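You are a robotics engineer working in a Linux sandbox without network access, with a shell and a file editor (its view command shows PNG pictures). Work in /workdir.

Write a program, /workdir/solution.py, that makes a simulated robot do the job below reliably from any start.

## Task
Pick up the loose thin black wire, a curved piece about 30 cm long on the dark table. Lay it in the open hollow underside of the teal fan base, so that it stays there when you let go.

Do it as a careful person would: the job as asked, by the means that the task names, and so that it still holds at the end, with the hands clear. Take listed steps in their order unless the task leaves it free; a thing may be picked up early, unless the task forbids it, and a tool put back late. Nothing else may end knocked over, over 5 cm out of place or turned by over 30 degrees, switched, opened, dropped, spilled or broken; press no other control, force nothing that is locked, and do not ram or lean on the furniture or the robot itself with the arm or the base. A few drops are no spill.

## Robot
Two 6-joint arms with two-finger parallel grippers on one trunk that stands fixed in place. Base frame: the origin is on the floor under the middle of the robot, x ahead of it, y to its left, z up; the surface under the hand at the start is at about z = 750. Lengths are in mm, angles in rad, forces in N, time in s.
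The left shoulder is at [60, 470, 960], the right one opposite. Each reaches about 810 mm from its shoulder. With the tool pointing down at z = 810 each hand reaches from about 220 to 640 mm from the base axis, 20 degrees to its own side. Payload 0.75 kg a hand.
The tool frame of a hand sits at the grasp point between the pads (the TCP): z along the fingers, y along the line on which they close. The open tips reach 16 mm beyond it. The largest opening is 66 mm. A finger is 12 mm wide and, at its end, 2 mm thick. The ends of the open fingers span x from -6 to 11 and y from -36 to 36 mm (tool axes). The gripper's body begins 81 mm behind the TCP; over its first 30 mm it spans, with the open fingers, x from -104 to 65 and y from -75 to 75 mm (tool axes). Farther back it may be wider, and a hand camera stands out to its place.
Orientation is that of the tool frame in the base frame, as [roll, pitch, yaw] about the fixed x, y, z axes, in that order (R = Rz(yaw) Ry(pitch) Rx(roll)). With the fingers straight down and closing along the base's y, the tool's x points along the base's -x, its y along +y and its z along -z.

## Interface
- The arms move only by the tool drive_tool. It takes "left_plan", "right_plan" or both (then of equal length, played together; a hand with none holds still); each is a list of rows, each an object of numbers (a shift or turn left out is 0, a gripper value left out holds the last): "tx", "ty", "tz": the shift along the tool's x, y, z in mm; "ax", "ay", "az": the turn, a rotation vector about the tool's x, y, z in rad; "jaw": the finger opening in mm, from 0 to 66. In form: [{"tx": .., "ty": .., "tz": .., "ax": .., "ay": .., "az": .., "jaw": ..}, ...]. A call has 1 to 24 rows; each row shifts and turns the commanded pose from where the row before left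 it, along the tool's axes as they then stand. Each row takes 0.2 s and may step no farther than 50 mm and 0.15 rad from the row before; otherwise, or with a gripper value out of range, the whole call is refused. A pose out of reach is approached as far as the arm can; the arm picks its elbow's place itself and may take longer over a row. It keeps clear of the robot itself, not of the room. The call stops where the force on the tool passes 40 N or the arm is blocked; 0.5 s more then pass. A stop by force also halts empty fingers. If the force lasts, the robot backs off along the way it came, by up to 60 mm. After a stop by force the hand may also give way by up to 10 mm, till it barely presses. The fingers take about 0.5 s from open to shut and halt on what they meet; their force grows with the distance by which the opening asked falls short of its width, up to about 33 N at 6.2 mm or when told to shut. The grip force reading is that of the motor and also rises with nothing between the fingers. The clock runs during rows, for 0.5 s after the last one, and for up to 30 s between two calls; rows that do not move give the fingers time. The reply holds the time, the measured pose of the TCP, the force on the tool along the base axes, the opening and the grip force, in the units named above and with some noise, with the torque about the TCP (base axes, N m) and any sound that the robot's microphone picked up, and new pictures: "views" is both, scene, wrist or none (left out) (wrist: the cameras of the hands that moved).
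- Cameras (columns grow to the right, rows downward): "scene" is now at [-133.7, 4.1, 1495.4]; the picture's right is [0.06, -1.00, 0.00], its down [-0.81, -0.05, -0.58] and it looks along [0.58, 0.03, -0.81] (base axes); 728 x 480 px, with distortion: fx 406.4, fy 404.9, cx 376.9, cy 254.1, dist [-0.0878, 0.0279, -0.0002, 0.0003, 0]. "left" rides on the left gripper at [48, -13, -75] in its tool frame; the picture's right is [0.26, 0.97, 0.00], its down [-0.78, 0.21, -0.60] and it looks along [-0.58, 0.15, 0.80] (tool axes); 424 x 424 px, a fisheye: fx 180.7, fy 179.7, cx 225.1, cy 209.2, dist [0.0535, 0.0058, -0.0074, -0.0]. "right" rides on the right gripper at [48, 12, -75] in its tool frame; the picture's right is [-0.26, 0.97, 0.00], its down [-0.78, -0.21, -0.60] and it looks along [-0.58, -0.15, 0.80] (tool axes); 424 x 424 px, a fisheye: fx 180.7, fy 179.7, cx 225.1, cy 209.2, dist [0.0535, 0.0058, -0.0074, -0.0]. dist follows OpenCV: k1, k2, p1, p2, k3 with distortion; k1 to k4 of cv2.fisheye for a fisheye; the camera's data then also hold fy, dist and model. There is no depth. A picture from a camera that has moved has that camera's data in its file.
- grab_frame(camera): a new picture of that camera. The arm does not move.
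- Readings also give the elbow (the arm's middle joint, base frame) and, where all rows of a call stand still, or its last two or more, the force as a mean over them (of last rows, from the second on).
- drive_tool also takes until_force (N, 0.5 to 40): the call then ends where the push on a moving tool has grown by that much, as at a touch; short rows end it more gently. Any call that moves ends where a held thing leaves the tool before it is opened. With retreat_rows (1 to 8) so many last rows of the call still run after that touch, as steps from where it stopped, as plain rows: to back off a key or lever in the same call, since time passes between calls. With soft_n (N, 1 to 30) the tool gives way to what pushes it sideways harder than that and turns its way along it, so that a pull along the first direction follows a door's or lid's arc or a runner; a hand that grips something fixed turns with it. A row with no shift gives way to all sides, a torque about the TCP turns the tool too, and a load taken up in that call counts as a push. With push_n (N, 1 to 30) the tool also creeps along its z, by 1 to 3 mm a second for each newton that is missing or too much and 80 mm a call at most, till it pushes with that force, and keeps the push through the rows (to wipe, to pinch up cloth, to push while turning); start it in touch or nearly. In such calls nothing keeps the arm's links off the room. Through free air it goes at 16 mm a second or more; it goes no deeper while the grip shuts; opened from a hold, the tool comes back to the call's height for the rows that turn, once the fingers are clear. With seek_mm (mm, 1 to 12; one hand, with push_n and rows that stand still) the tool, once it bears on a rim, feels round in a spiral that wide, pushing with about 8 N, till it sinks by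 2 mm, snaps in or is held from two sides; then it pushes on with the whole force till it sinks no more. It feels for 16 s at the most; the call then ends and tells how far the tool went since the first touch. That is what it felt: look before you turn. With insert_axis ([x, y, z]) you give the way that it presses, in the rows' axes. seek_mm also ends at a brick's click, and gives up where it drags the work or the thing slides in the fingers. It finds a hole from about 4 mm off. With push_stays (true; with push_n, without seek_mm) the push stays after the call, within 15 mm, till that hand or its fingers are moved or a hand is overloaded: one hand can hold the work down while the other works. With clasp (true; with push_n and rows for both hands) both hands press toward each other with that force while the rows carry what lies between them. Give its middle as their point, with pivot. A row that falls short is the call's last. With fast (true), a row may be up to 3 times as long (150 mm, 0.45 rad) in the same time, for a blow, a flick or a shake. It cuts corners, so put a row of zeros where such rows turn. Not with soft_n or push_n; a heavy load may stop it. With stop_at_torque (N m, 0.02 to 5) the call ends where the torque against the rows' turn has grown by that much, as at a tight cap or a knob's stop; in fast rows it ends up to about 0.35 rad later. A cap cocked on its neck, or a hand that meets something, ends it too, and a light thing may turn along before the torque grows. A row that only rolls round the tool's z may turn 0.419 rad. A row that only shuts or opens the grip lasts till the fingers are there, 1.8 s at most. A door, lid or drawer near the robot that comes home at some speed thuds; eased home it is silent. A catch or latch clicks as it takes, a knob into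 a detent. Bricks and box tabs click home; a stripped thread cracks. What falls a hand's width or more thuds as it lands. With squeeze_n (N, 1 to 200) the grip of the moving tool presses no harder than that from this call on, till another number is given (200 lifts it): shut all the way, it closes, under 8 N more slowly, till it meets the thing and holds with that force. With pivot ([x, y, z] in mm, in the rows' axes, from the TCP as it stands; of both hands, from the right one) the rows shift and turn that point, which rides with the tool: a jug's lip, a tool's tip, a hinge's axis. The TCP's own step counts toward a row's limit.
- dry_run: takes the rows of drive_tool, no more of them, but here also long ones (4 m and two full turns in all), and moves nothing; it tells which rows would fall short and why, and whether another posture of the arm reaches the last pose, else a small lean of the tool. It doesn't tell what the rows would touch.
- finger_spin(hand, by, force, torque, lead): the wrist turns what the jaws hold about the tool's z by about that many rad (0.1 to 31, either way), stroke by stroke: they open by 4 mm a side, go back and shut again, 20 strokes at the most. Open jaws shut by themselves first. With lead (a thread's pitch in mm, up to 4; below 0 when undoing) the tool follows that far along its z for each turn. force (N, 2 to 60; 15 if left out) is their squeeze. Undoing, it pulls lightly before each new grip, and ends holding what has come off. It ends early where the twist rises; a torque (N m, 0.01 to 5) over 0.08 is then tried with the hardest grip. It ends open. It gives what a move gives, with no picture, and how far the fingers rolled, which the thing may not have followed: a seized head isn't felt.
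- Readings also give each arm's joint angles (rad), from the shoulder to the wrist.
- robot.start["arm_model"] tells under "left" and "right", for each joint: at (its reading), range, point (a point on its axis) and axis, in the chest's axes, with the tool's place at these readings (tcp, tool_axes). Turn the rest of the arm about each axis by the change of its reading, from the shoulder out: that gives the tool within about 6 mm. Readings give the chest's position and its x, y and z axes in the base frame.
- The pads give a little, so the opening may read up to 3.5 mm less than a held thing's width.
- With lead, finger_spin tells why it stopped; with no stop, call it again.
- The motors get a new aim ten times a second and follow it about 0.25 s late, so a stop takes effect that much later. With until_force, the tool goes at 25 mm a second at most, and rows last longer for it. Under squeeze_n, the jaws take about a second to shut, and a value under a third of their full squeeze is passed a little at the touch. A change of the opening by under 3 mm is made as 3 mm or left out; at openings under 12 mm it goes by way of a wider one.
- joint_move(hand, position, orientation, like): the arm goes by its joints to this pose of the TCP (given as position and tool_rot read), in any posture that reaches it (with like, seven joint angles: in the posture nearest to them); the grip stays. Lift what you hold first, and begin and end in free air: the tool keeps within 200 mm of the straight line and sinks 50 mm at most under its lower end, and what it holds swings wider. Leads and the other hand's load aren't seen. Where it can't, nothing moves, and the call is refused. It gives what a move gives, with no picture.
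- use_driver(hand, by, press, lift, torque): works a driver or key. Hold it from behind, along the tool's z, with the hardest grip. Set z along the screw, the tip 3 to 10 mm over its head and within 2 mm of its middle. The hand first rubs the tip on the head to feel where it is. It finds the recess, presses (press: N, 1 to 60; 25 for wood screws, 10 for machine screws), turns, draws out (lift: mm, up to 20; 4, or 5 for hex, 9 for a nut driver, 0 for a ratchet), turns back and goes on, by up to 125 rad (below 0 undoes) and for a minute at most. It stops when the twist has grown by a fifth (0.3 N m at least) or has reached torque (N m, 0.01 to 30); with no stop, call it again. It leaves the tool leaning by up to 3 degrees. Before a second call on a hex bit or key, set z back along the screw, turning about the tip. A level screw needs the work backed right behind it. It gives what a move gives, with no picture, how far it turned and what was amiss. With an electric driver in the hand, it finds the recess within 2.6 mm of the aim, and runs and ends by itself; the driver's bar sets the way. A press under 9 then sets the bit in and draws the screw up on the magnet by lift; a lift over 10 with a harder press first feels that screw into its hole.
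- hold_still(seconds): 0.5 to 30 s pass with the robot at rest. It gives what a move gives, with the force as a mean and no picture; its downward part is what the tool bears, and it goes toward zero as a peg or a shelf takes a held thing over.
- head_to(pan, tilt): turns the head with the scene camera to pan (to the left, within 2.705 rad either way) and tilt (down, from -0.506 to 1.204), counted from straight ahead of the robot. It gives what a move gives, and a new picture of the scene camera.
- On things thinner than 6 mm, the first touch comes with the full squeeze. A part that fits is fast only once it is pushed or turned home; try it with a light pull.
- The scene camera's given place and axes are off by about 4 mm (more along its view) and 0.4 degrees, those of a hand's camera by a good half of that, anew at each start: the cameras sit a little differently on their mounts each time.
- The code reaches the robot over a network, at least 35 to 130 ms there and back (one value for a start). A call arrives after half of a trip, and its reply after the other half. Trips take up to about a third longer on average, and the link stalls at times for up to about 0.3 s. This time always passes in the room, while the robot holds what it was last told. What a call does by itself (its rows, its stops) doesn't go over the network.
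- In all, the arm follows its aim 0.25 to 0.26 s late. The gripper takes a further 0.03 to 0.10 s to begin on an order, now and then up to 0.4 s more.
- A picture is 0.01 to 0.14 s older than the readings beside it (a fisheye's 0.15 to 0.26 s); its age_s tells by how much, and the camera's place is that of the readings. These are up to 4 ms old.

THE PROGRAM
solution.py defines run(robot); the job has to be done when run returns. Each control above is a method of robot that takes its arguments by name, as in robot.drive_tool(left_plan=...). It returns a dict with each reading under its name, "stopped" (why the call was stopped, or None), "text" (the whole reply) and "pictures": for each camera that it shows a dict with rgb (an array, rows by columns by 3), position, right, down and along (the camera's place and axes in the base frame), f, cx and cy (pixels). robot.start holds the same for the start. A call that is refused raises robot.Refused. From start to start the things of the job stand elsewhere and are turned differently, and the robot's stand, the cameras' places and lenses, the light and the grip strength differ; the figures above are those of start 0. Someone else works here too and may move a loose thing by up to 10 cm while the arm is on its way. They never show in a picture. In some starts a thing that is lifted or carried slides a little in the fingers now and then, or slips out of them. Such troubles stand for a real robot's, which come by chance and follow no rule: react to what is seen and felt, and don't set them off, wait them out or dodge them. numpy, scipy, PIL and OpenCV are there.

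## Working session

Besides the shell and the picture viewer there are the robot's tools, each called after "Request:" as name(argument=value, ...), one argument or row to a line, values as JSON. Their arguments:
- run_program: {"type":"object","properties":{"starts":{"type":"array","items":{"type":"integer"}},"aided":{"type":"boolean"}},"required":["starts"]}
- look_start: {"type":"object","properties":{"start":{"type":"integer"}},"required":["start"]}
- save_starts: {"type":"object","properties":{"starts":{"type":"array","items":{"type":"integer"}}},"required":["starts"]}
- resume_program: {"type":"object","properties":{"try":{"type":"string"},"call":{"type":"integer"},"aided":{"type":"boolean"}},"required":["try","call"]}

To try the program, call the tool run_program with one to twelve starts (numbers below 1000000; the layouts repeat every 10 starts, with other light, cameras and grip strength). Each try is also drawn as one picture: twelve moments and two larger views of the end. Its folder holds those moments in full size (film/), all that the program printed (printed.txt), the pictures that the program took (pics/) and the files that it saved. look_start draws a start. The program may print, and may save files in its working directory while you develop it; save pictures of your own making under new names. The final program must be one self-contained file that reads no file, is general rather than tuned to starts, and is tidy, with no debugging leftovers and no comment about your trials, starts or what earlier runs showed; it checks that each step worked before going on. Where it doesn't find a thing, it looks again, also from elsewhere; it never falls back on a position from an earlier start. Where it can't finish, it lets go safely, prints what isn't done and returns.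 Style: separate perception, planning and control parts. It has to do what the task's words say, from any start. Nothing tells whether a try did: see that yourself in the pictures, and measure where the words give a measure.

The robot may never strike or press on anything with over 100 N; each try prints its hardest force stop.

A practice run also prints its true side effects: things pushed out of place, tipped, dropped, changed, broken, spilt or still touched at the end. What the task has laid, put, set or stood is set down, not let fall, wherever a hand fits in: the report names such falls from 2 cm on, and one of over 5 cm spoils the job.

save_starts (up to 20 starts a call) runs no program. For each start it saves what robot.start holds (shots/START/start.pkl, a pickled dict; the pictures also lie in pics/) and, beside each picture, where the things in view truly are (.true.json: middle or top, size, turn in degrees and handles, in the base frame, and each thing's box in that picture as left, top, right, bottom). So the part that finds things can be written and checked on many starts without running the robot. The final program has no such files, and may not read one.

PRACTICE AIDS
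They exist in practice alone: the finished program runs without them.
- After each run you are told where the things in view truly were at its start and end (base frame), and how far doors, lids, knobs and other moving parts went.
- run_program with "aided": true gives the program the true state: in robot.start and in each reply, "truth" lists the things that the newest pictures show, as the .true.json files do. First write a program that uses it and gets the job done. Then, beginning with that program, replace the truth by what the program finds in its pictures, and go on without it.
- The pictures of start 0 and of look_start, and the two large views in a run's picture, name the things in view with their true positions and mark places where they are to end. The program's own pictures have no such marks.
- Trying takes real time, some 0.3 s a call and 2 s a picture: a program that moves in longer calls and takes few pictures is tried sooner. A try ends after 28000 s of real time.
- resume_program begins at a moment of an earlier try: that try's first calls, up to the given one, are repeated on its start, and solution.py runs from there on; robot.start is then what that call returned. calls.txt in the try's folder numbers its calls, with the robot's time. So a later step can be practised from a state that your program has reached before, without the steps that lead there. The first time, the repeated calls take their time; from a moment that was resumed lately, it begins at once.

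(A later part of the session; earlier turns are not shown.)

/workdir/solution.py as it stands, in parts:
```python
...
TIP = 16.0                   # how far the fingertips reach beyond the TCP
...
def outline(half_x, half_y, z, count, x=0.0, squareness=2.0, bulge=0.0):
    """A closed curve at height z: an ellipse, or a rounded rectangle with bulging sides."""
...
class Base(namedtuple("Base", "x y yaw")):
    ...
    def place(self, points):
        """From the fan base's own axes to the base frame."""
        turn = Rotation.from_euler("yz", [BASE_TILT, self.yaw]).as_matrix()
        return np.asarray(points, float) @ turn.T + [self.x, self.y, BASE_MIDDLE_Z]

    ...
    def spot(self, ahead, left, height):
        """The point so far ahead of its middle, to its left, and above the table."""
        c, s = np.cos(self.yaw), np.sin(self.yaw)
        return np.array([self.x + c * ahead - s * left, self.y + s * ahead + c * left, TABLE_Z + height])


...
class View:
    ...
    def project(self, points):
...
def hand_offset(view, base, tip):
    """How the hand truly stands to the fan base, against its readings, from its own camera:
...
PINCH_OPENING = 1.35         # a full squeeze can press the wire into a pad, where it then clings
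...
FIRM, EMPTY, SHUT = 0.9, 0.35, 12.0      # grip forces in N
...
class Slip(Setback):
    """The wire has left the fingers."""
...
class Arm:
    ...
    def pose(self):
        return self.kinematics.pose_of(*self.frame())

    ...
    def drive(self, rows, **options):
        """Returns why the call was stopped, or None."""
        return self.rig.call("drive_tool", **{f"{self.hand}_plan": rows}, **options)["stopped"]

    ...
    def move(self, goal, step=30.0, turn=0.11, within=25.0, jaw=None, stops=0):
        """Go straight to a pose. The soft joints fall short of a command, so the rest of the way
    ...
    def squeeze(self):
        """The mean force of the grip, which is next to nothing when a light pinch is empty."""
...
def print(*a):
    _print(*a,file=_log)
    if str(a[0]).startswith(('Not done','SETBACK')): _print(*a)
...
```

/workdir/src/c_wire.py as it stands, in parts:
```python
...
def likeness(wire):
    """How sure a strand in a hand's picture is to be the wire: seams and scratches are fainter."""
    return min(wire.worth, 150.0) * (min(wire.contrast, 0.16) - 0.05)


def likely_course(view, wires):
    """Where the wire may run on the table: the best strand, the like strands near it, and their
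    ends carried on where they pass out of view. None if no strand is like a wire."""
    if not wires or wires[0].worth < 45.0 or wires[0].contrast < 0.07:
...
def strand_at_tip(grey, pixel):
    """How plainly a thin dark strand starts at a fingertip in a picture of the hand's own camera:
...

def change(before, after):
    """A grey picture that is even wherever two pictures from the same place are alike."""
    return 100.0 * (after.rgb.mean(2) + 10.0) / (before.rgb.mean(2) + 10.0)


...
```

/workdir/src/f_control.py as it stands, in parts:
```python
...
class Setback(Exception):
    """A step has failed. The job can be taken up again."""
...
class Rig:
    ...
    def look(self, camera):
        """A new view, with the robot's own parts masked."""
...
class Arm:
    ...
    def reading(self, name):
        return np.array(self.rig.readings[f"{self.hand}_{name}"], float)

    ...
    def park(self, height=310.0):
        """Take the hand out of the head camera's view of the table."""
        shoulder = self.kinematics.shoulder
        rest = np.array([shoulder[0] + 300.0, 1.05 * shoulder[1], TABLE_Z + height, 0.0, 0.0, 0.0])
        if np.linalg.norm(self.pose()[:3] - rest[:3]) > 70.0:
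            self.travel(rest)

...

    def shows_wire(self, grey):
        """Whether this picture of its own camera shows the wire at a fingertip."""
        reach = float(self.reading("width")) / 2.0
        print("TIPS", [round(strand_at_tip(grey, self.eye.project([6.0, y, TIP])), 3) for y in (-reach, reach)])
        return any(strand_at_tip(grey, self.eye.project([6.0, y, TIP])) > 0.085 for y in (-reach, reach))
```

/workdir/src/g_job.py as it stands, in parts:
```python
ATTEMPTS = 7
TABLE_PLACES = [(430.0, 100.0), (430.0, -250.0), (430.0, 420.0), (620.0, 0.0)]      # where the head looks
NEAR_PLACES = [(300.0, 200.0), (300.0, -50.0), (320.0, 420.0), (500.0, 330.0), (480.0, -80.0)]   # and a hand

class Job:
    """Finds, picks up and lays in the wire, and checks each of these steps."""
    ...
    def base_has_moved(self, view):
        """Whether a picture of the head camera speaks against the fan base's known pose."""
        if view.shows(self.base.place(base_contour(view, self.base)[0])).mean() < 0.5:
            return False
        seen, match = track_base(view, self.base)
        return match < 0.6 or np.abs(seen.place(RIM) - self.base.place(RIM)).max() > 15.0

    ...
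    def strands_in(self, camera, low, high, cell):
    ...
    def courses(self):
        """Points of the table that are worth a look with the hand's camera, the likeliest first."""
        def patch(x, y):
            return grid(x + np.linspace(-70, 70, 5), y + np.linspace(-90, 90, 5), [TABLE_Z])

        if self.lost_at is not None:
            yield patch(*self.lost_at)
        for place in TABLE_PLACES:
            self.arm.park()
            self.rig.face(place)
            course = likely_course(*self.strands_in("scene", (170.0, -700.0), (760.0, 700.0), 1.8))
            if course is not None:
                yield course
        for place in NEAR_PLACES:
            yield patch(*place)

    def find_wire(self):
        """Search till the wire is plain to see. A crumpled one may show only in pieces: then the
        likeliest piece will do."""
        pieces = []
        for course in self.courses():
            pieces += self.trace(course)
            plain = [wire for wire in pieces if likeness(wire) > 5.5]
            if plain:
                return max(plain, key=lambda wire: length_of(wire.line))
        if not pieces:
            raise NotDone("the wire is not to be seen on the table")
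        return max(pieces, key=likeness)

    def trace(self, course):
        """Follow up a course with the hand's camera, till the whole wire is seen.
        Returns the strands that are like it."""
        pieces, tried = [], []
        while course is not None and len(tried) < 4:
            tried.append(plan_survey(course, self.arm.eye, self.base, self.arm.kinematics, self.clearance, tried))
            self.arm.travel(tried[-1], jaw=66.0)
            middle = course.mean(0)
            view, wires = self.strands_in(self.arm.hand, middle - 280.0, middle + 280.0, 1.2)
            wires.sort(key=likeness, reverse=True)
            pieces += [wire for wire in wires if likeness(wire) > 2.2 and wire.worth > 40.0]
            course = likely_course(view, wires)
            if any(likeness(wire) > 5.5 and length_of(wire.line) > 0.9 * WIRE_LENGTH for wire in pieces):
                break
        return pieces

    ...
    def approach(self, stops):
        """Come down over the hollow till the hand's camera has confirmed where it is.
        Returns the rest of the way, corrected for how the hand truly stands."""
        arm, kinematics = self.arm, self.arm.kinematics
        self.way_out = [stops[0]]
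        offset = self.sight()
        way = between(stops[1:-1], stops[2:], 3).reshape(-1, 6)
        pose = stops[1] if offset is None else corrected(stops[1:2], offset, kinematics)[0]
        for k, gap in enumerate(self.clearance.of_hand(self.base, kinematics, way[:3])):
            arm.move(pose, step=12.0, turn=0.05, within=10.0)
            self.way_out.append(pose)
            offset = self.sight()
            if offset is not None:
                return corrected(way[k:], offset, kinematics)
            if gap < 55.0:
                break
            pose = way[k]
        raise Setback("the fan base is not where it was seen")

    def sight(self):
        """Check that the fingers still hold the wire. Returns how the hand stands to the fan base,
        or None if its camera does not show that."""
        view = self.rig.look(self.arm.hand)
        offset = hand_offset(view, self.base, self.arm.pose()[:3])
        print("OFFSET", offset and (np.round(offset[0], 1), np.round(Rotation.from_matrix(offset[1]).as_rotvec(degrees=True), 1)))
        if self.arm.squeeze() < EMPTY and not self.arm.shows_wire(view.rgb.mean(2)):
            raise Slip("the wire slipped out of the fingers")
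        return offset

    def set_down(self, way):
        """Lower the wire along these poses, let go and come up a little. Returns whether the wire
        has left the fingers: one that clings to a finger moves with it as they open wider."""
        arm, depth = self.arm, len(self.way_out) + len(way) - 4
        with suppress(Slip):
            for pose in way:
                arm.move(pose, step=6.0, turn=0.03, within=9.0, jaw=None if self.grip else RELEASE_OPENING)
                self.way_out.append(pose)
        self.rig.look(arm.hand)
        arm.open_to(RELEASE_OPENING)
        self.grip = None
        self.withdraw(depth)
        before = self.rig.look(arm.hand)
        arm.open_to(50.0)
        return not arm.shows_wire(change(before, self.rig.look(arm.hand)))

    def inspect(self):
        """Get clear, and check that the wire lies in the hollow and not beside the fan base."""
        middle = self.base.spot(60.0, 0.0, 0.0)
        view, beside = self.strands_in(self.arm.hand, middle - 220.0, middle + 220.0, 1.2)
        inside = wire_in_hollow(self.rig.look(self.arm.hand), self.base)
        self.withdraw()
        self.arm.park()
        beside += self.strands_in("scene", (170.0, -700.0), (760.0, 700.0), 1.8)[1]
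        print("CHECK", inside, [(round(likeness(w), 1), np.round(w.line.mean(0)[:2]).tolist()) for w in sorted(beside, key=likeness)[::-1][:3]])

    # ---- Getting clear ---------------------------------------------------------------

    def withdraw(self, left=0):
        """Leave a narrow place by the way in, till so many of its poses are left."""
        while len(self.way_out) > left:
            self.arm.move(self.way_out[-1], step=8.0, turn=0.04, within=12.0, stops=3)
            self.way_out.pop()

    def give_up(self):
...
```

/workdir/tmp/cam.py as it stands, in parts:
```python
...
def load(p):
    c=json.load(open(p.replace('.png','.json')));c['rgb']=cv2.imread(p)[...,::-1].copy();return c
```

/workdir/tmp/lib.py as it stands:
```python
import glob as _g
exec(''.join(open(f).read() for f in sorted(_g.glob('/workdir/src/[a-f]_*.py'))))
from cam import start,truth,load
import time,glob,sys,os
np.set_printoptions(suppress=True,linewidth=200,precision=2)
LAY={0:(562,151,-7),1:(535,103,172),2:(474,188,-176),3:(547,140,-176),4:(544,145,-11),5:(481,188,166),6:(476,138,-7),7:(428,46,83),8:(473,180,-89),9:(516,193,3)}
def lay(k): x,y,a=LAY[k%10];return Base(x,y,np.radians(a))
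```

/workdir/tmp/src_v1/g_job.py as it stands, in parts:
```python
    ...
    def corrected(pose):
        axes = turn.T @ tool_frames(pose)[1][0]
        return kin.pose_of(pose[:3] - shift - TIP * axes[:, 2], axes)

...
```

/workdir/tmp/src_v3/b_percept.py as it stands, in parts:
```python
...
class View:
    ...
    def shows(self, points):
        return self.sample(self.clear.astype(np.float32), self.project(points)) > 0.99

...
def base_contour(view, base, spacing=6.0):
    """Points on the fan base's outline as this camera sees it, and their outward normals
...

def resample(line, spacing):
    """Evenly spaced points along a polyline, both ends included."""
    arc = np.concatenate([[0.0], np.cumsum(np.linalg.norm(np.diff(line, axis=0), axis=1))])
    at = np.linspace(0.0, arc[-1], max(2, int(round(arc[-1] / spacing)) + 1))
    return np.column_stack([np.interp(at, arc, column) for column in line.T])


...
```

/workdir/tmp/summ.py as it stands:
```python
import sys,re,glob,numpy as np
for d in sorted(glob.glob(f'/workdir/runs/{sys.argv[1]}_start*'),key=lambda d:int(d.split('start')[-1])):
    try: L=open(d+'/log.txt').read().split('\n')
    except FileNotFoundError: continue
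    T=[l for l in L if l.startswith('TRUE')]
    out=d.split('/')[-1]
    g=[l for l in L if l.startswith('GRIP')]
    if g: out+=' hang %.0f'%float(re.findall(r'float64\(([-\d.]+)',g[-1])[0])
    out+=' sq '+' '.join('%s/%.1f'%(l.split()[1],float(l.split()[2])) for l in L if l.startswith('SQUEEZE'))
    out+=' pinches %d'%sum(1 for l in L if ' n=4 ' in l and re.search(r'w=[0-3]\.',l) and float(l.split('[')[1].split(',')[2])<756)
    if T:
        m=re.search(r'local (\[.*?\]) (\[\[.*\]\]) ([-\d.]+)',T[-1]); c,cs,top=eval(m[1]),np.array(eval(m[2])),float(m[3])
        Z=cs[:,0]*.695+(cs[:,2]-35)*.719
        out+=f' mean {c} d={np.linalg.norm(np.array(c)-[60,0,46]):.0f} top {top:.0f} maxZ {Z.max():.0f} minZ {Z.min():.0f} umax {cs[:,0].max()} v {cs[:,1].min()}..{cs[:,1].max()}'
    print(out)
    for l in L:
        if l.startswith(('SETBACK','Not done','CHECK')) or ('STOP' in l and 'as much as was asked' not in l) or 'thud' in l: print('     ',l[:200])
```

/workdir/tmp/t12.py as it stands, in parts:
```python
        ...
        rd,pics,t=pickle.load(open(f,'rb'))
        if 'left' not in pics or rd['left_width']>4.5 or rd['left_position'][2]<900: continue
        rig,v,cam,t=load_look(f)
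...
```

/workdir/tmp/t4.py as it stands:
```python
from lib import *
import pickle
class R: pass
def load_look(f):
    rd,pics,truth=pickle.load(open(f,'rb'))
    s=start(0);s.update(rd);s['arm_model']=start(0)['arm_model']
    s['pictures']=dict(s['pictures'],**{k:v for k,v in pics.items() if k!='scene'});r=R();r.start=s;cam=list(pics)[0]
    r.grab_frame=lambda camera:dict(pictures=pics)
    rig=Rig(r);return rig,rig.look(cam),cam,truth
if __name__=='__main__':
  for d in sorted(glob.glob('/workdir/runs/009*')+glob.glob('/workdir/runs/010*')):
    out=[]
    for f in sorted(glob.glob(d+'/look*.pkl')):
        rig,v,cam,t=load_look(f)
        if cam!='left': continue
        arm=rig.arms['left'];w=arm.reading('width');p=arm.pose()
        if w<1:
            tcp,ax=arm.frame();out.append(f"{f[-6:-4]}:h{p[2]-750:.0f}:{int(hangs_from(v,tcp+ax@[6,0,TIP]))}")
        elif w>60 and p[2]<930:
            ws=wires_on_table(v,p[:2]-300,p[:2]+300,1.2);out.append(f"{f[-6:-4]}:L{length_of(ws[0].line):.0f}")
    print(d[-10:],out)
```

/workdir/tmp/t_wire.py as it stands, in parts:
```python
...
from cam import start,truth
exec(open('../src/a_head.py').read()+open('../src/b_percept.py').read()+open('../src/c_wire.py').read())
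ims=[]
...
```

Request:
run_program(
  starts=[70,74,80,84,90,94,76,77,79,72],
  aided=true,
)

```text
start 70: the program ran to its end; ended at 93 s after 68 calls; force stops 0; side effects: none; picture: runs/020_start70/film.png
truly, at the start (base frame, mm): black wire middle [250.0, 233.0, 751.0]; fan base middle [562.0, 151.0, 785.0], turned -7.0 degrees; yellow screwdriver middle [574.0, -418.0, 758.0], turned -51.0 degrees; capacitor middle [619.0, -442.0, 761.0], turned -14.0 degrees; guard nut middle [703.0, -525.0, 757.0], turned -90.0 degrees; bottom plate middle [721.0, -642.0, 798.0], turned -83.0 degrees; pliers middle [321.0, 642.0, 758.0], turned 0.0 degrees; insulating tape middle [490.0, 610.0, 759.0], turned -90.0 degrees; rear guard middle [704.0, -687.0, 815.0], turned -90.0 degrees
truly, at the end (base frame, mm): black wire middle [654.0, 119.0, 783.0]; fan base middle [562.0, 151.0, 785.0], turned -7.0 degrees; yellow screwdriver middle [574.0, -418.0, 758.0], turned -51.0 degrees; capacitor middle [619.0, -442.0, 761.0], turned -14.0 degrees; pliers middle [321.0, 642.0, 758.0], turned 0.0 degrees; insulating tape middle [490.0, 610.0, 759.0], turned -90.0 degrees; switch screw middle [656.0, -374.0, 752.0], turned -91.0 degrees; capacitor lead middle [679.0, -454.0, 755.0]; capacitor lead middle [678.0, -436.0, 755.0]; guard nut middle [703.0, -525.0, 757.0], turned -90.0 degrees; white motor lead middle [700.0, -334.0, 762.0]; yellow motor lead middle [698.0, -333.0, 758.0]; blue motor lead middle [700.0, -339.0, 754.0]; bottom plate middle [721.0, -642.0, 798.0], turned -83.0 degrees; rear guard middle [704.0, -687.0, 815.0], turned -90.0 degrees; paint brush middle [560.0, 705.0, 757.0], turned 7.0 degrees
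truly, parts that move: low key slides from 0 (shut) to 6 (open) mm: -0 at the start, -0 to -0 on the way, -0 at the end; medium key slides from 0 (shut) to 6 (open) mm: -0 at the start, -0 to -0 on the way, -0 at the end; off key slides from 0 (shut) to 6 (open) mm: -0 at the start, -0 to -0 on the way, -0 at the end; high key slides from 0 (shut) to 6 (open) mm: -0 at the start, -0 to -0 on the way, -0 at the end

start 74: the program ran to its end; ended at 155 s after 108 calls; force stops 0; side effects: none; picture: runs/020_start74/film.png
truly, at the start (base frame, mm): black wire middle [250.0, 233.0, 751.0]; fan base middle [544.0, 145.0, 785.0], turned -11.0 degrees; insulating tape middle [490.0, 610.0, 759.0], turned -90.0 degrees; front cover middle [628.0, -94.0, 765.0], turned -74.0 degrees
truly, at the end (base frame, mm): black wire middle [620.0, 106.0, 788.0]; fan base middle [544.0, 145.0, 785.0], turned -11.0 degrees; pliers middle [321.0, 642.0, 758.0], turned 0.0 degrees; insulating tape middle [490.0, 610.0, 759.0], turned -90.0 degrees; yellow screwdriver middle [574.0, -418.0, 758.0], turned -51.0 degrees; capacitor middle [619.0, -442.0, 761.0], turned -14.0 degrees; paint brush middle [560.0, 705.0, 757.0], turned 7.0 degrees
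truly, parts that move: low key slides from 0 (shut) to 6 (open) mm: -0 at the start, -0 to -0 on the way, -0 at the end; off key slides from 0 (shut) to 6 (open) mm: -0 at the start, -0 to -0 on the way, -0 at the end; medium key slides from 0 (shut) to 6 (open) mm: -0 at the start, -0 to -0 on the way, -0 at the end; high key slides from 0 (shut) to 6 (open) mm: -0 at the start, -0 to -0 on the way, -0 at the end
Not done: the wire is not known to lie in the fan base, because the wire clings to a finger.

start 80: the program ran to its end; ended at 135 s after 101 calls; force stops 0; side effects: none; picture: runs/020_start80/film.png
truly, at the start (base frame, mm): black wire middle [250.0, 233.0, 751.0]; fan base middle [562.0, 151.0, 785.0], turned -7.0 degrees; yellow screwdriver middle [574.0, -418.0, 758.0], turned -51.0 degrees; capacitor middle [619.0, -442.0, 761.0], turned -14.0 degrees; pliers middle [321.0, 642.0, 758.0], turned 0.0 degrees; guard nut middle [703.0, -525.0, 757.0], turned -90.0 degrees; insulating tape middle [490.0, 610.0, 759.0], turned -90.0 degrees; bottom plate middle [721.0, -642.0, 798.0], turned -83.0 degrees; rear guard middle [704.0, -687.0, 815.0], turned -90.0 degrees
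truly, at the end (base frame, mm): black wire middle [651.0, 124.0, 784.0]; fan base middle [562.0, 151.0, 785.0], turned -7.0 degrees; yellow screwdriver middle [574.0, -418.0, 758.0], turned -51.0 degrees; pliers middle [321.0, 642.0, 758.0], turned 0.0 degrees; capacitor middle [619.0, -442.0, 761.0], turned -14.0 degrees; insulating tape middle [490.0, 610.0, 759.0], turned -90.0 degrees; capacitor lead middle [679.0, -454.0, 755.0]; capacitor lead middle [678.0, -436.0, 755.0]; guard nut middle [703.0, -525.0, 757.0], turned -90.0 degrees; white motor lead middle [700.0, -334.0, 762.0]; yellow motor lead middle [698.0, -333.0, 758.0]; paint brush middle [560.0, 705.0, 757.0], turned 7.0 degrees; blue motor lead middle [700.0, -339.0, 754.0]; bottom plate middle [721.0, -642.0, 798.0], turned -83.0 degrees; rear guard middle [704.0, -687.0, 815.0], turned -90.0 degrees
truly, parts that move: off key slides from 0 (shut) to 6 (open) mm: -0 at the start, -0 to -0 on the way, -0 at the end; low key slides from 0 (shut) to 6 (open) mm: -0 at the start, -0 to -0 on the way, -0 at the end; medium key slides from 0 (shut) to 6 (open) mm: -0 at the start, -0 to -0 on the way, -0 at the end; high key slides from 0 (shut) to 6 (open) mm: -0 at the start, -0 to -0 on the way, -0 at the end
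Not done: the wire is not known to lie in the fan base, because the wire clings to a finger.

start 84: the program ran to its end; ended at 108 s after 71 calls; force stops 0; side effects: none; picture: runs/020_start84/film.png
truly, at the start (base frame, mm): black wire middle [250.0, 233.0, 751.0]; fan base middle [544.0, 145.0, 785.0], turned -11.0 degrees; yellow screwdriver middle [574.0, -418.0, 758.0], turned -51.0 degrees; capacitor middle [619.0, -442.0, 761.0], turned -14.0 degrees; guard nut middle [703.0, -525.0, 757.0], turned -90.0 degrees; white motor lead middle [700.0, -334.0, 762.0]; bottom plate middle [721.0, -642.0, 798.0], turned -83.0 degrees; rear guard middle [704.0, -687.0, 815.0], turned -90.0 degrees; swing knob middle [616.0, -185.0, 758.0], turned -95.0 degrees
truly, at the end (base frame, mm): black wire middle [633.0, 111.0, 773.0]; fan base middle [544.0, 145.0, 785.0], turned -11.0 degrees; yellow screwdriver middle [574.0, -418.0, 758.0], turned -51.0 degrees; pliers middle [321.0, 642.0, 758.0], turned 0.0 degrees; capacitor middle [619.0, -442.0, 761.0], turned -14.0 degrees; insulating tape middle [490.0, 610.0, 759.0], turned -90.0 degrees; capacitor lead middle [678.0, -436.0, 755.0]; guard nut middle [703.0, -525.0, 757.0], turned -90.0 degrees; white motor lead middle [700.0, -334.0, 762.0]; yellow motor lead middle [698.0, -333.0, 758.0]; blue motor lead middle [700.0, -339.0, 754.0]; paint brush middle [560.0, 705.0, 757.0], turned 7.0 degrees; bottom plate middle [721.0, -642.0, 798.0], turned -83.0 degrees; rear guard middle [704.0, -687.0, 815.0], turned -90.0 degrees; swing knob middle [616.0, -185.0, 758.0], turned -95.0 degrees
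truly, parts that move: off key slides from 0 (shut) to 6 (open) mm: -0 at the start, -0 to -0 on the way, -0 at the end; low key slides from 0 (shut) to 6 (open) mm: -0 at the start, -0 to -0 on the way, -0 at the end; medium key slides from 0 (shut) to 6 (open) mm: -0 at the start, -0 to -0 on the way, -0 at the end; high key slides from 0 (shut) to 6 (open) mm: -0 at the start, -0 to -0 on the way, -0 at the end

start 90: the program ran to its end; ended at 136 s after 96 calls; force stops 0; side effects: none; picture: runs/020_start90/film.png
truly, at the start (base frame, mm): black wire middle [250.0, 233.0, 751.0]; fan base middle [562.0, 151.0, 785.0], turned -7.0 degrees; yellow screwdriver middle [574.0, -418.0, 758.0], turned -51.0 degrees; capacitor middle [619.0, -442.0, 761.0], turned -14.0 degrees; guard nut middle [703.0, -525.0, 757.0], turned -90.0 degrees; white motor lead middle [700.0, -334.0, 762.0]; yellow motor lead middle [698.0, -333.0, 758.0]; bottom plate middle [721.0, -642.0, 798.0], turned -83.0 degrees; rear guard middle [704.0, -687.0, 815.0], turned -90.0 degrees; pliers middle [321.0, 642.0, 758.0], turned 0.0 degrees
truly, at the end (base frame, mm): black wire middle [661.0, 123.0, 770.0]; fan base middle [562.0, 151.0, 785.0], turned -7.0 degrees; yellow screwdriver middle [574.0, -418.0, 758.0], turned -51.0 degrees; pliers middle [321.0, 642.0, 758.0], turned 0.0 degrees; capacitor middle [619.0, -442.0, 761.0], turned -14.0 degrees; insulating tape middle [490.0, 610.0, 759.0], turned -90.0 degrees; capacitor lead middle [679.0, -454.0, 755.0]; capacitor lead middle [678.0, -436.0, 755.0]; guard nut middle [703.0, -525.0, 757.0], turned -90.0 degrees; white motor lead middle [700.0, -334.0, 762.0]; yellow motor lead middle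 [698.0, -333.0, 758.0]; blue motor lead middle [700.0, -339.0, 754.0]; paint brush middle [560.0, 705.0, 757.0], turned 7.0 degrees; bottom plate middle [721.0, -642.0, 798.0], turned -83.0 degrees; rear guard middle [704.0, -687.0, 815.0], turned -90.0 degrees
truly, parts that move: high key slides from 0 (shut) to 6 (open) mm: -0 at the start, -0 to -0 on the way, -0 at the end; off key slides from 0 (shut) to 6 (open) mm: -0 at the start, -0 to -0 on the way, -0 at the end; low key slides from 0 (shut) to 6 (open) mm: -0 at the start, -0 to -0 on the way, -0 at the end; medium key slides from 0 (shut) to 6 (open) mm: -0 at the start, -0 to -0 on the way, -0 at the end
Not done: the wire is not known to lie in the fan base, because the wire clings to a finger.

start 94: the program ran to its end; ended at 161 s after 114 calls; force stops 0; side effects: none; picture: runs/020_start94/film.png
truly, at the start (base frame, mm): black wire middle [250.0, 233.0, 751.0]; fan base middle [544.0, 145.0, 785.0], turned -11.0 degrees; yellow screwdriver middle [574.0, -418.0, 758.0], turned -51.0 degrees; capacitor middle [619.0, -442.0, 761.0], turned -14.0 degrees; guard nut middle [703.0, -525.0, 757.0], turned -90.0 degrees; bottom plate middle [721.0, -642.0, 798.0], turned -83.0 degrees; rear guard middle [704.0, -687.0, 815.0], turned -90.0 degrees; swing knob middle [616.0, -185.0, 758.0], turned -95.0 degrees
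truly, at the end (base frame, mm): black wire middle [636.0, 110.0, 778.0]; fan base middle [544.0, 145.0, 785.0], turned -11.0 degrees; yellow screwdriver middle [574.0, -418.0, 758.0], turned -51.0 degrees; pliers middle [321.0, 642.0, 758.0], turned 0.0 degrees; capacitor middle [619.0, -442.0, 761.0], turned -14.0 degrees; insulating tape middle [490.0, 610.0, 759.0], turned -90.0 degrees; guard nut middle [703.0, -525.0, 757.0], turned -90.0 degrees; white motor lead middle [700.0, -334.0, 762.0]; yellow motor lead middle [698.0, -333.0, 758.0]; blue motor lead middle [700.0, -339.0, 754.0]; bottom plate middle [721.0, -642.0, 798.0], turned -83.0 degrees; paint brush middle [560.0, 705.0, 757.0], turned 7.0 degrees; rear guard middle [704.0, -687.0, 815.0], turned -90.0 degrees; swing knob middle [616.0, -185.0, 758.0], turned -95.0 degrees
truly, parts that move: low key slides from 0 (shut) to 6 (open) mm: -0 at the start, -0 to -0 on the way, -0 at the end; off key slides from 0 (shut) to 6 (open) mm: -0 at the start, -0 to -0 on the way, -0 at the end; medium key slides from 0 (shut) to 6 (open) mm: -0 at the start, -0 to -0 on the way, -0 at the end; high key slides from 0 (shut) to 6 (open) mm: -0 at the start, -0 to -0 on the way, -0 at the end
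Not done: the wire is not known to lie in the fan base, because the wire clings to a finger.

start 76: the program ran to its end; ended at 132 s after 98 calls; force stops 0; side effects: none; picture: runs/020_start76/film.png
truly, at the start (base frame, mm): black wire middle [250.0, 183.0, 751.0]; fan base middle [476.0, 138.0, 785.0], turned -7.0 degrees; yellow screwdriver middle [574.0, -468.0, 758.0], turned -51.0 degrees; capacitor middle [619.0, -492.0, 761.0], turned -14.0 degrees; white motor lead middle [700.0, -384.0, 762.0]; yellow motor lead middle [698.0, -383.0, 758.0]; swing knob middle [616.0, -235.0, 758.0], turned -95.0 degrees; guard nut middle [703.0, -575.0, 757.0], turned -90.0 degrees; crank wheel middle [729.0, -312.0, 785.0], turned to 0.0 degrees (shut 0.0, open 360.0); motor shaft middle [770.0, -464.0, 789.0], turned to -0.1 degrees (shut 0.0, open 360.0)
truly, at the end (base frame, mm): black wire middle [557.0, 107.0, 780.0]; fan base middle [476.0, 138.0, 785.0], turned -7.0 degrees; yellow screwdriver middle [574.0, -468.0, 758.0], turned -51.0 degrees; pliers middle [321.0, 592.0, 758.0], turned 0.0 degrees; insulating tape middle [490.0, 560.0, 759.0], turned -90.0 degrees; capacitor middle [619.0, -492.0, 761.0], turned -14.0 degrees; paint brush middle [560.0, 655.0, 757.0], turned 7.0 degrees; white motor lead middle [700.0, -384.0, 762.0]; yellow motor lead middle [698.0, -383.0, 758.0]; swing knob middle [616.0, -235.0, 758.0], turned -95.0 degrees; guard nut middle [703.0, -575.0, 757.0], turned -90.0 degrees; crank wheel middle [729.0, -312.0, 785.0], turned to 0.0 degrees (shut 0.0, open 360.0); motor shaft middle [770.0, -464.0, 789.0], turned to -0.1 degrees (shut 0.0, open 360.0)
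truly, parts that move: crank wheel turns from 0 (shut) to 360 (open) degrees: 0 at the start, 0 to 0 on the way, 0 at the end; motor shaft turns from 0 (shut) to 360 (open) degrees: -0.1 at the start, -0.1 to -0.1 on the way, -0.1 at the end; high key slides from 0 (shut) to 6 (open) mm: -0 at the start, -0 to -0 on the way, -0 at the end; low key slides from 0 (shut) to 6 (open) mm: -0 at the start, -0 to -0 on the way, -0 at the end; off key slides from 0 (shut) to 6 (open) mm: -0 at the start, -0 to -0 on the way, -0 at the end; medium key slides from 0 (shut) to 6 (open) mm: -0 at the start, -0 to -0 on the way, -0 at the end
Not done: the wire is not known to lie in the fan base, because the wire clings to a finger.

start 77: the program ran to its end; ended at 149 s after 101 calls; force stops 0; side effects: none; picture: runs/020_start77/film.png
truly, at the start (base frame, mm): black wire middle [250.0, 183.0, 751.0]; fan base middle [428.0, 46.0, 785.0], turned 83.0 degrees; speed switch middle [442.0, 132.0, 789.0], turned 83.0 degrees; front cover middle [628.0, -144.0, 765.0], turned -74.0 degrees; swing knob middle [616.0, -235.0, 758.0], turned -95.0 degrees
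truly, at the end (base frame, mm): black wire middle [450.0, 150.0, 775.0]; fan base middle [428.0, 46.0, 785.0], turned 83.0 degrees; pliers middle [321.0, 592.0, 758.0], turned 0.0 degrees; insulating tape middle [490.0, 560.0, 759.0], turned -90.0 degrees; yellow screwdriver middle [574.0, -468.0, 758.0], turned -51.0 degrees; capacitor middle [619.0, -492.0, 761.0], turned -14.0 degrees; paint brush middle [560.0, 655.0, 757.0], turned 7.0 degrees
truly, parts that move: low key slides from 0 (shut) to 6 (open) mm: -0 at the start, -0 to -0 on the way, -0 at the end; medium key slides from 0 (shut) to 6 (open) mm: -0 at the start, -0 to -0 on the way, -0 at the end; off key slides from 0 (shut) to 6 (open) mm: -0 at the start, -0 to -0 on the way, -0 at the end; high key slides from 0 (shut) to 6 (open) mm: -0 at the start, -0 to -0 on the way, -0 at the end
Not done: the wire is not known to lie in the fan base, because the wire clings to a finger.

start 79: the program ran to its end; ended at 125 s after 96 calls; force stops 0; side effects: none; picture: runs/020_start79/film.png
truly, at the start (base frame, mm): black wire middle [250.0, 283.0, 751.0]; fan base middle [516.0, 193.0, 785.0], turned 3.0 degrees; yellow screwdriver middle [574.0, -368.0, 758.0], turned -51.0 degrees; capacitor middle [619.0, -392.0, 761.0], turned -14.0 degrees; capacitor lead middle [679.0, -404.0, 755.0]; capacitor lead middle [678.0, -386.0, 755.0]; guard nut middle [703.0, -475.0, 757.0], turned -90.0 degrees; rear guard middle [704.0, -637.0, 815.0], turned -90.0 degrees; bottom plate middle [721.0, -592.0, 798.0], turned -83.0 degrees; front guard middle [704.0, -637.0, 786.0], turned -90.0 degrees; pliers middle [321.0, 692.0, 758.0], turned 0.0 degrees; white motor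 lead middle [700.0, -284.0, 762.0]
truly, at the end (base frame, mm): black wire middle [602.0, 178.0, 782.0]; fan base middle [516.0, 193.0, 785.0], turned 3.0 degrees; yellow screwdriver middle [574.0, -368.0, 758.0], turned -51.0 degrees; capacitor middle [619.0, -392.0, 761.0], turned -14.0 degrees; pliers middle [321.0, 692.0, 758.0], turned 0.0 degrees; insulating tape middle [490.0, 660.0, 759.0], turned -90.0 degrees; capacitor lead middle [678.0, -386.0, 755.0]; guard nut middle [703.0, -475.0, 757.0], turned -90.0 degrees; rear guard middle [704.0, -637.0, 815.0], turned -90.0 degrees; bottom plate middle [721.0, -592.0, 798.0], turned -83.0 degrees; front guard middle [704.0, -637.0, 786.0], turned -90.0 degrees; white motor lead middle [700.0, -284.0, 762.0]
truly, parts that move: off key slides from 0 (shut) to 6 (open) mm: -0 at the start, -0 to -0 on the way, -0 at the end; low key slides from 0 (shut) to 6 (open) mm: -0 at the start, -0 to -0 on the way, -0 at the end; medium key slides from 0 (shut) to 6 (open) mm: -0 at the start, -0 to -0 on the way, -0 at the end; high key slides from 0 (shut) to 6 (open) mm: -0 at the start, -0 to -0 on the way, -0 at the end

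start 72: the program ran to its end; ended at 98 s after 68 calls; force stops 0; side effects: none; picture: runs/020_start72/film.png
truly, at the start (base frame, mm): black wire middle [300.0, 233.0, 751.0]; fan base middle [474.0, 188.0, 785.0], turned -176.0 degrees; yellow screwdriver middle [624.0, -418.0, 758.0], turned -51.0 degrees; capacitor middle [669.0, -442.0, 761.0], turned -14.0 degrees; speed switch middle [387.0, 186.0, 789.0], turned -176.0 degrees; pliers middle [371.0, 642.0, 758.0], turned 0.0 degrees
truly, at the end (base frame, mm): black wire middle [402.0, 184.0, 797.0]; fan base middle [474.0, 188.0, 785.0], turned -176.0 degrees; pliers middle [371.0, 642.0, 758.0], turned 0.0 degrees; yellow screwdriver middle [624.0, -418.0, 758.0], turned -51.0 degrees; insulating tape middle [540.0, 610.0, 759.0], turned -90.0 degrees; capacitor middle [669.0, -442.0, 761.0], turned -14.0 degrees; high key middle [398.0, 215.0, 770.0], slid to -0.0 (shut 0.0, open 6.0); speed switch middle [387.0, 186.0, 789.0], turned -176.0 degrees; medium key middle [400.0, 196.0, 770.0], slid to -0.0 (shut 0.0, open 6.0)
truly, parts that move: high key slides from 0 (shut) to 6 (open) mm: -0 at the start, -0 to -0 on the way, -0 at the end; medium key slides from 0 (shut) to 6 (open) mm: -0 at the start, -0 to -0 on the way, -0 at the end; off key slides from 0 (shut) to 6 (open) mm: -0 at the start, -0 to -0 on the way, -0 at the end
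```

```bash
cd /workdir && python3 - <<'EOF'
p='src/c_wire.py';s=open(p).read()
a=s.index('def change(')
s=s[:a]+'''def darkened(before, after):
    """A grey picture of what is dark in the second of two views from one place, and was not
    in the first. The arm may have crept by a pixel between them."""
    darkest = ndimage.minimum_filter(cv2.GaussianBlur(before.rgb.mean(2), (0, 0), 0.6), 3)
    return 100.0 * np.minimum((after.rgb.mean(2) + 10.0) / (darkest + 10.0), 1.0)


'''
s=s.replace('''    return min(wire.worth, 150.0) * (min(wire.contrast, 0.16) - 0.05)
''','''    return min(wire.worth, 150.0) * (min(wire.contrast, 0.16) - 0.05)


def is_plain(wire):
    return likeness(wire) > 5.5 and wire.contrast > 0.095
''')
s=s.replace("How sure a strand in a hand's picture is to be","How sure a strand is to be")
open(p,'w').write(s)

p='src/f_control.py';s=open(p).read()
a=s.index('    def shows_wire')
s=s[:a]+'''    def strand_at_tips(self, grey):
        """How plainly this picture of its own camera shows a strand at either fingertip."""
        reach = float(self.reading("width")) / 2.0
        return max(strand_at_tip(grey, self.eye.project([6.0, y, TIP])) for y in (-reach, reach))


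'''
open(p,'w').write(s)

p='src/g_job.py';s=open(p).read()
s=s.replace("not self.arm.shows_wire(view.rgb.mean(2))","self.arm.strand_at_tips(view.rgb.mean(2)) < 0.15")
s=s.replace('''        return not arm.shows_wire(change(before, self.rig.look(arm.hand)))
''','''        score = arm.strand_at_tips(darkened(before, self.rig.look(arm.hand)))
        print("CHECK cling", score)
        return score < 0.09
''')
a=s.index('    def inspect');b=s.index('    # ---- Getting clear')
s=s[:a]+'''    def inspect(self):
        """Get clear, and check from the hand and from the head that the wire has stayed in the
        hollow: none of it may lie on the table."""
        middle = self.base.spot(60.0, 0.0, 0.0)
        wires = self.strands_in(self.arm.hand, middle - 220.0, middle + 220.0, 1.2)[1]
        self.withdraw()
        self.arm.park()
        wires += self.strands_in("scene", *TABLE_CORNERS, 1.8)[1]
        print("CHECK table", [(round(likeness(w), 1), np.round(w.line.mean(0)[:2]).tolist()) for w in sorted(wires, key=likeness)[::-1][:2]])
        for wire in filter(is_plain, wires):
            self.lost_at = wire.line.mean(0)[:2]
            raise Setback("the wire has ended up on the table")

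'''+s[b:]
s=s.replace('''self.strands_in("scene", (170.0, -700.0), (760.0, 700.0), 1.8)''','''self.strands_in("scene", *TABLE_CORNERS, 1.8)''')
s=s.replace("ATTEMPTS = 7\n","ATTEMPTS = 7\nTABLE_CORNERS = (170.0, -700.0), (760.0, 700.0)\n")
s=s.replace("plain = [wire for wire in pieces if likeness(wire) > 5.5]","plain = list(filter(is_plain, pieces))")
s=s.replace("any(likeness(wire) > 5.5 and length_of","any(is_plain(wire) and length_of")
open(p,'w').write(s)
print('edited')
EOF
sh tmp/build.sh; python3 -m pyflakes solution.py 2>&1 | head; python3 tmp/summ.py 020 | grep -v CHECK | cut -c1-190
cd tmp; export OMP_NUM_THREADS=1 OPENBLAS_NUM_THREADS=1; cat > t13.py <<'EOF'
from t4 import *
fs=[]
for d in sorted(glob.glob(f'/workdir/runs/{sys.argv[1]}_start*')):
    out=[];L=sorted(glob.glob(d+'/look*.pkl'));prev=None;first=True
    for f in L:
        rd,pics,t=pickle.load(open(f,'rb'))
        if 'left' in pics and prev and 45<rd['left_width']<55 and 12<prev[1]<20:
            _,a,_,_=load_look(prev[0]);rig,b,_,_=load_look(f)
            out.append(round(float(rig.arms['left'].strand_at_tips(darkened(a,b))),3))
            if first:
                base=lay(int(d.split('start')[-1]));x,y=b.project(base.spot(90,0,40)).astype(int);x=np.clip(x,90,334);y=max(y,60)
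                im=(255*(b.rgb/255)**.7).astype(np.uint8)[y-60:y+60,x-90:x+90,::-1];im=cv2.resize(im,None,fx=2,fy=2,interpolation=cv2.INTER_CUBIC)
                cv2.putText(im,d.split('start')[-1],(3,14),0,0.5,(0,255,255),1);fs.append(im);first=False
        prev=(f,rd['left_width']) if 'left' in pics else None
    print(d[-11:],out)
while len(fs)%5: fs.append(fs[0]*0)
cv2.imwrite('m.png',np.vstack([np.hstack(fs[k:k+5]) for k in range(0,len(fs),5)]))
EOF
python3 t13.py 020
```

```text
edited
python3.13: No module named pyflakes
020_start70 hang 200 sq 1.3/2.9 pinches 1 mean [95, -21, 33] d=43 top 64 maxZ 68 minZ 64 umax 113 v -59..33
020_start72 hang 189 sq 1.5/1.6 pinches 3 mean [72, -1, 47] d=12 top 75 maxZ 77 minZ 31 umax 130 v -23..60
020_start74 hang 189 sq 1.3/2.8 pinches 6 mean [82, -24, 38] d=34 top 67 maxZ 60 minZ 52 umax 112 v -57..25
      Not done: the wire is not known to lie in the fan base, because the wire clings to a finger.
020_start76 hang 194 sq 1.3/3.0 pinches 2 mean [84, -21, 30] d=36 top 54 maxZ 61 minZ 50 umax 112 v -59..35
      Not done: the wire is not known to lie in the fan base, because the wire clings to a finger.
020_start77 hang 236 sq 1.6/1.3 pinches 5 mean [106, -9, 25] d=51 top 52 maxZ 92 minZ 49 umax 116 v -61..39
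      Not done: the wire is not known to lie in the fan base, because the wire clings to a finger.
020_start79 hang 195 sq 1.5/1.3 pinches 1 mean [85, -19, 32] d=34 top 63 maxZ 62 minZ 49 umax 108 v -60..38
020_start80 hang 249 sq 1.7/1.0 pinches 1 mean [92, -16, 34] d=38 top 70 maxZ 78 minZ 52 umax 100 v -59..29
      Not done: the wire is not known to lie in the fan base, because the wire clings to a finger.
020_start84 hang 182 sq 1.5/1.3 pinches 3 mean [94, -16, 23] d=44 top 52 maxZ 65 minZ 51 umax 108 v -47..44
020_start90 hang 234 sq 1.4/2.3 pinches 1 mean [102, -16, 20] d=52 top 53 maxZ 68 minZ 54 umax 120 v -56..31
      Not done: the wire is not known to lie in the fan base, because the wire clings to a finger.
020_start94 hang 201 sq 1.6/0.6 1.6/1.2 pinches 4 mean [97, -17, 28] d=45 top 61 maxZ 62 minZ 53 umax 107 v -51..39
      Not done: the wire is not known to lie in the fan base, because the wire clings to a finger.
020_start70 [0.032]
020_start72 [0.032]
020_start74 [0.128, 0.126, 0.108]
020_start76 [0.045, 0.041, 0.059]
020_start77 [0.023, 0.073, 0.096]
020_start79 [0.043, 0.018, 0.005]
020_start80 [0.031, 0.06, 0.074]
020_start84 [0.04]
020_start90 [0.087, 0.064, 0.084]
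020_start94 [0.017, 0.038, 0.058]
```

View /workdir/tmp/m.png

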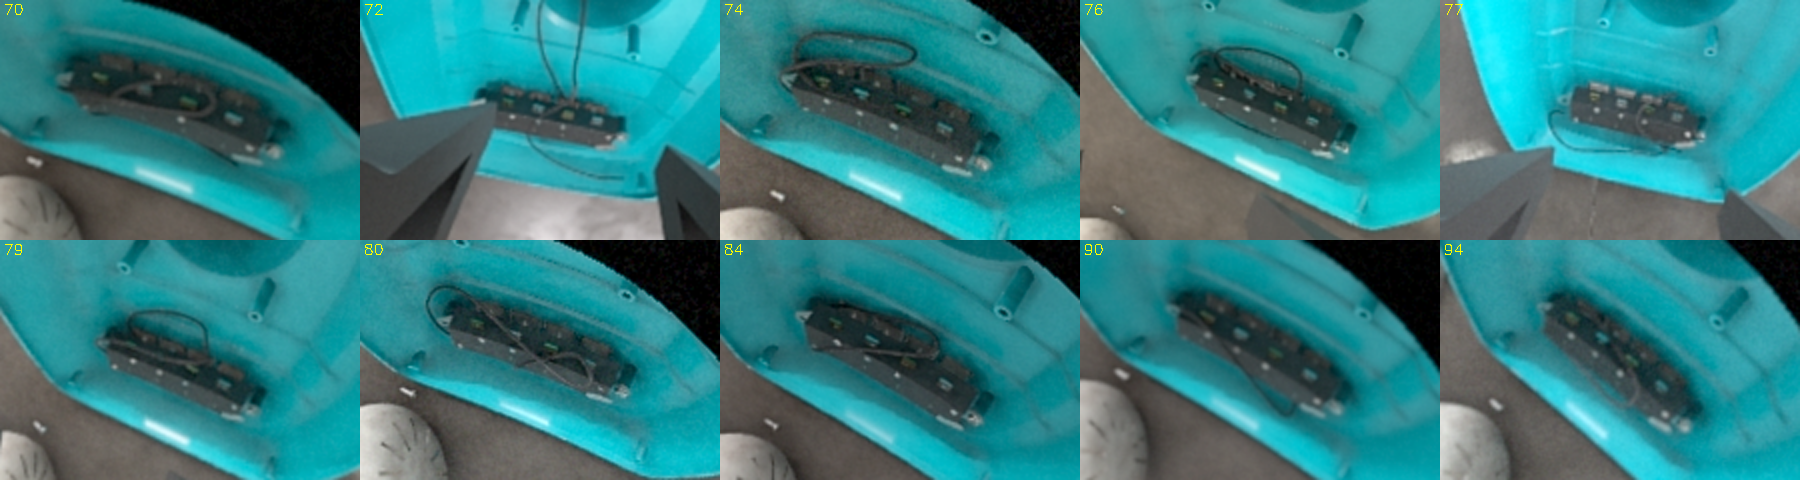

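```bash
cd /workdir/tmp; export OMP_NUM_THREADS=1 OPENBLAS_NUM_THREADS=1; cat > t14.py <<'EOF'
from t4 import *
P=[]
for d in sorted(glob.glob(f'/workdir/runs/019_start*')+glob.glob(f'/workdir/runs/020_start*')):
    prev=None
    for f in sorted(glob.glob(d+'/look*.pkl')):
        rd,pics,t=pickle.load(open(f,'rb'))
        if 'left' in pics and prev and 45<rd['left_width']<55 and 12<prev[1]<20:
            _,a,_,_=load_look(prev[0]);rig,b,_,_=load_look(f);arm=rig.arms['left']
            P.append((d[-11:],a.rgb,b.rgb,[arm.eye.project([6,y,TIP]) for y in(-25,25)]))
        prev=(f,rd['left_width']) if 'left' in pics else None
pickle.dump(P,open('pairs.pkl','wb'))
V=namedtuple('V','rgb')
R=sorted([(max(strand_at_tip(darkened(V(a),V(b)),p) for p in ps),n,a,b,ps) for n,a,b,ps in P],key=lambda r:-r[0])
ims=[]
for sc,n,a,b,ps in R[:1]+R[3:6]:
    print(n,sc)
    c=darkened(V(a),V(b));im=np.dstack([np.clip(200+(c-100)*5,0,255)]*3).astype(np.uint8)
    for p in ps: cv2.circle(im,tuple(p.astype(int)),2,(0,0,255),-1)
    ims.append(np.vstack([cv2.resize(x[90:210,120:330],None,fx=2,fy=2) for x in ((255*(b[...,::-1]/255)**.7).astype(np.uint8),im)]))
cv2.imwrite('m.png',np.hstack(ims))
EOF
python3 t14.py
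```

```text
019_start86 0.14482617171274292
020_start74 0.1075484992729293
020_start77 0.1065611404677232
020_start90 0.08489552016059558
```

View /workdir/tmp/m.png

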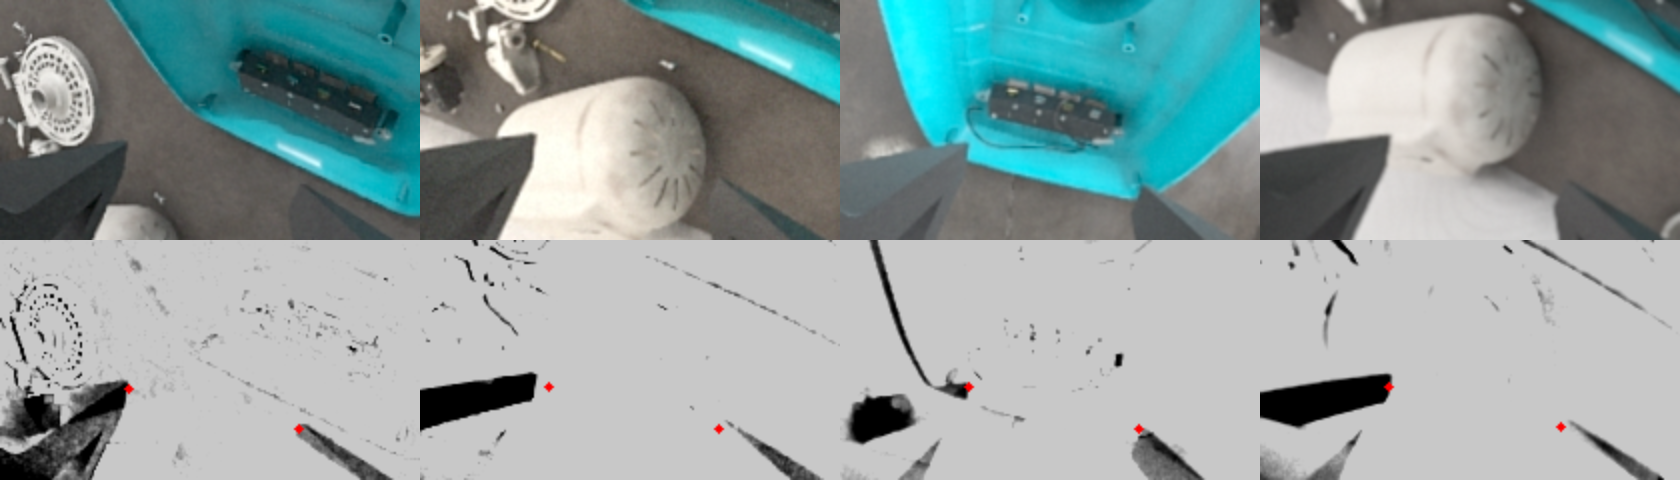

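```bash
cd /workdir/tmp; export OMP_NUM_THREADS=1 OPENBLAS_NUM_THREADS=1; cat > t15.py <<'EOF'
from t4 import *
import copy
P=pickle.load(open('pairs.pkl','rb'))
V=namedtuple('V','rgb')
def dk(before, after,n):
    darkest = ndimage.minimum_filter(cv2.GaussianBlur(before.rgb.mean(2), (0, 0), 0.8), n)
    return 100.0 * np.minimum((after.rgb.mean(2) + 10.0) / (darkest + 10.0), 1.0)
Q=[]
for d in sorted(glob.glob('/workdir/runs/018_start7[1-35-9]')+glob.glob('/workdir/runs/020_start*')):
    for f in sorted(glob.glob(d+'/look*.pkl'))[5:14]:
        rd,pics,t=pickle.load(open(f,'rb'))
        if 'left' not in pics or rd['left_width']>3 or rd['left_position'][2]<900: continue
        rig,v,cam,t=load_look(f)
        Q.append((cv2.medianBlur(v.rgb.astype(np.uint8),11).astype(np.float32),v.rgb,rig.arms['left'].eye.project([6,0,TIP])))
for n in (5,7):
    print(n,'neg',np.sort([max(strand_at_tip(dk(V(a),V(b),n),p) for p in ps) for _,a,b,ps in P])[::-1][:8].round(3).tolist())
    print(n,'pos',np.sort([strand_at_tip(dk(V(a),V(b),n),p) for a,b,p in Q])[:12].round(3).tolist(),len(Q))
EOF
python3 t15.py
```

```text
5 neg [0.112, 0.101, 0.09, 0.089, 0.077, 0.07, 0.066, 0.06]
5 pos [0.06, 0.089, 0.129, 0.129, 0.133, 0.146, 0.148, 0.163, 0.163, 0.165, 0.168, 0.182] 37
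7 neg [0.096, 0.093, 0.085, 0.073, 0.064, 0.057, 0.048, 0.046]
7 pos [0.051, 0.07, 0.11, 0.12, 0.122, 0.13, 0.14, 0.143, 0.154, 0.159, 0.167, 0.174] 37
```

```bash
cd /workdir && python3 - <<'EOF'
p='src/c_wire.py';s=open(p).read()
s=s.replace("(0, 0), 0.6), 3)\n    return 100.0","(0, 0), 0.8), 7)\n    return 100.0").replace("crept by a pixel between","crept by a few pixels between")
open(p,'w').write(s)
p='src/b_percept.py';s=open(p).read()
s=s.replace('''def resample(line''','''def faces_base(view, base):
    """Whether this picture would show most of the fan base's outline."""
    return view.shows(base.place(base_contour(view, base)[0])).mean() > 0.5


def resample(line''')
open(p,'w').write(s)
p='src/g_job.py';s=open(p).read()
s=s.replace("return score < 0.09","return score < 0.105")
s=s.replace("if view.shows(self.base.place(base_contour(view, self.base)[0])).mean() < 0.5:","if not faces_base(view, self.base):")
s=s.replace('''        offset = self.sight()
        way =''','''        offset = hand_offset(self.sight(), self.base, arm.pose()[:3])
        way =''')
s=s.replace('''            offset = self.sight()
            if offset is not None:
                return corrected(way[k:], offset, kinematics)
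            if gap < 55.0:''','''            view = self.sight()
            offset = hand_offset(view, self.base, arm.pose()[:3])
            print("OFFSET", offset and (np.round(offset[0], 1), np.round(Rotation.from_matrix(offset[1]).as_rotvec(degrees=True), 1)))
            if offset is not None:
                return corrected(way[k:], offset, kinematics)
            if gap < 55.0 or faces_base(view, self.base):''')
a=s.index('    def sight(self)');b=s.index('    def set_down')
s=s[:a]+'''    def sight(self):
        """A view from the hand, with a check that the fingers still hold the wire."""
        view = self.rig.look(self.arm.hand)
        if self.arm.squeeze() < EMPTY and self.arm.strand_at_tips(view.rgb.mean(2)) < 0.15:
            raise Slip("the wire slipped out of the fingers")
        return view

'''+s[b:]
open(p,'w').write(s)
print('edited')
EOF
cat > tmp/hook_drop.py <<'EOF'
_lay=Job.lay_in;_D=[]
def _droplay(self):
    if not _D:
        _D.append(1);arm=self.arm
        share=(0.0,0.25,0.45)[int(self.base.y*10)%3]
        p=arm.pose();g=p.copy();g[:2]=self.base.spot(70,0,0)[:2];g[3:5]=0
        if share: arm.move(p+(g-p)*share)
        print('CHECK drop at',share,np.round(arm.pose()))
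        arm.drive([{"jaw":12.0}]*4);arm.drive([{"jaw":PINCH_OPENING}]*4)
    _lay(self)
Job.lay_in=_droplay
EOF
sh tmp/build.sh; cat tmp/hook_drop.py >> solution.py; python3 -m py_compile solution.py && echo ok
```

```text
edited
ok
```

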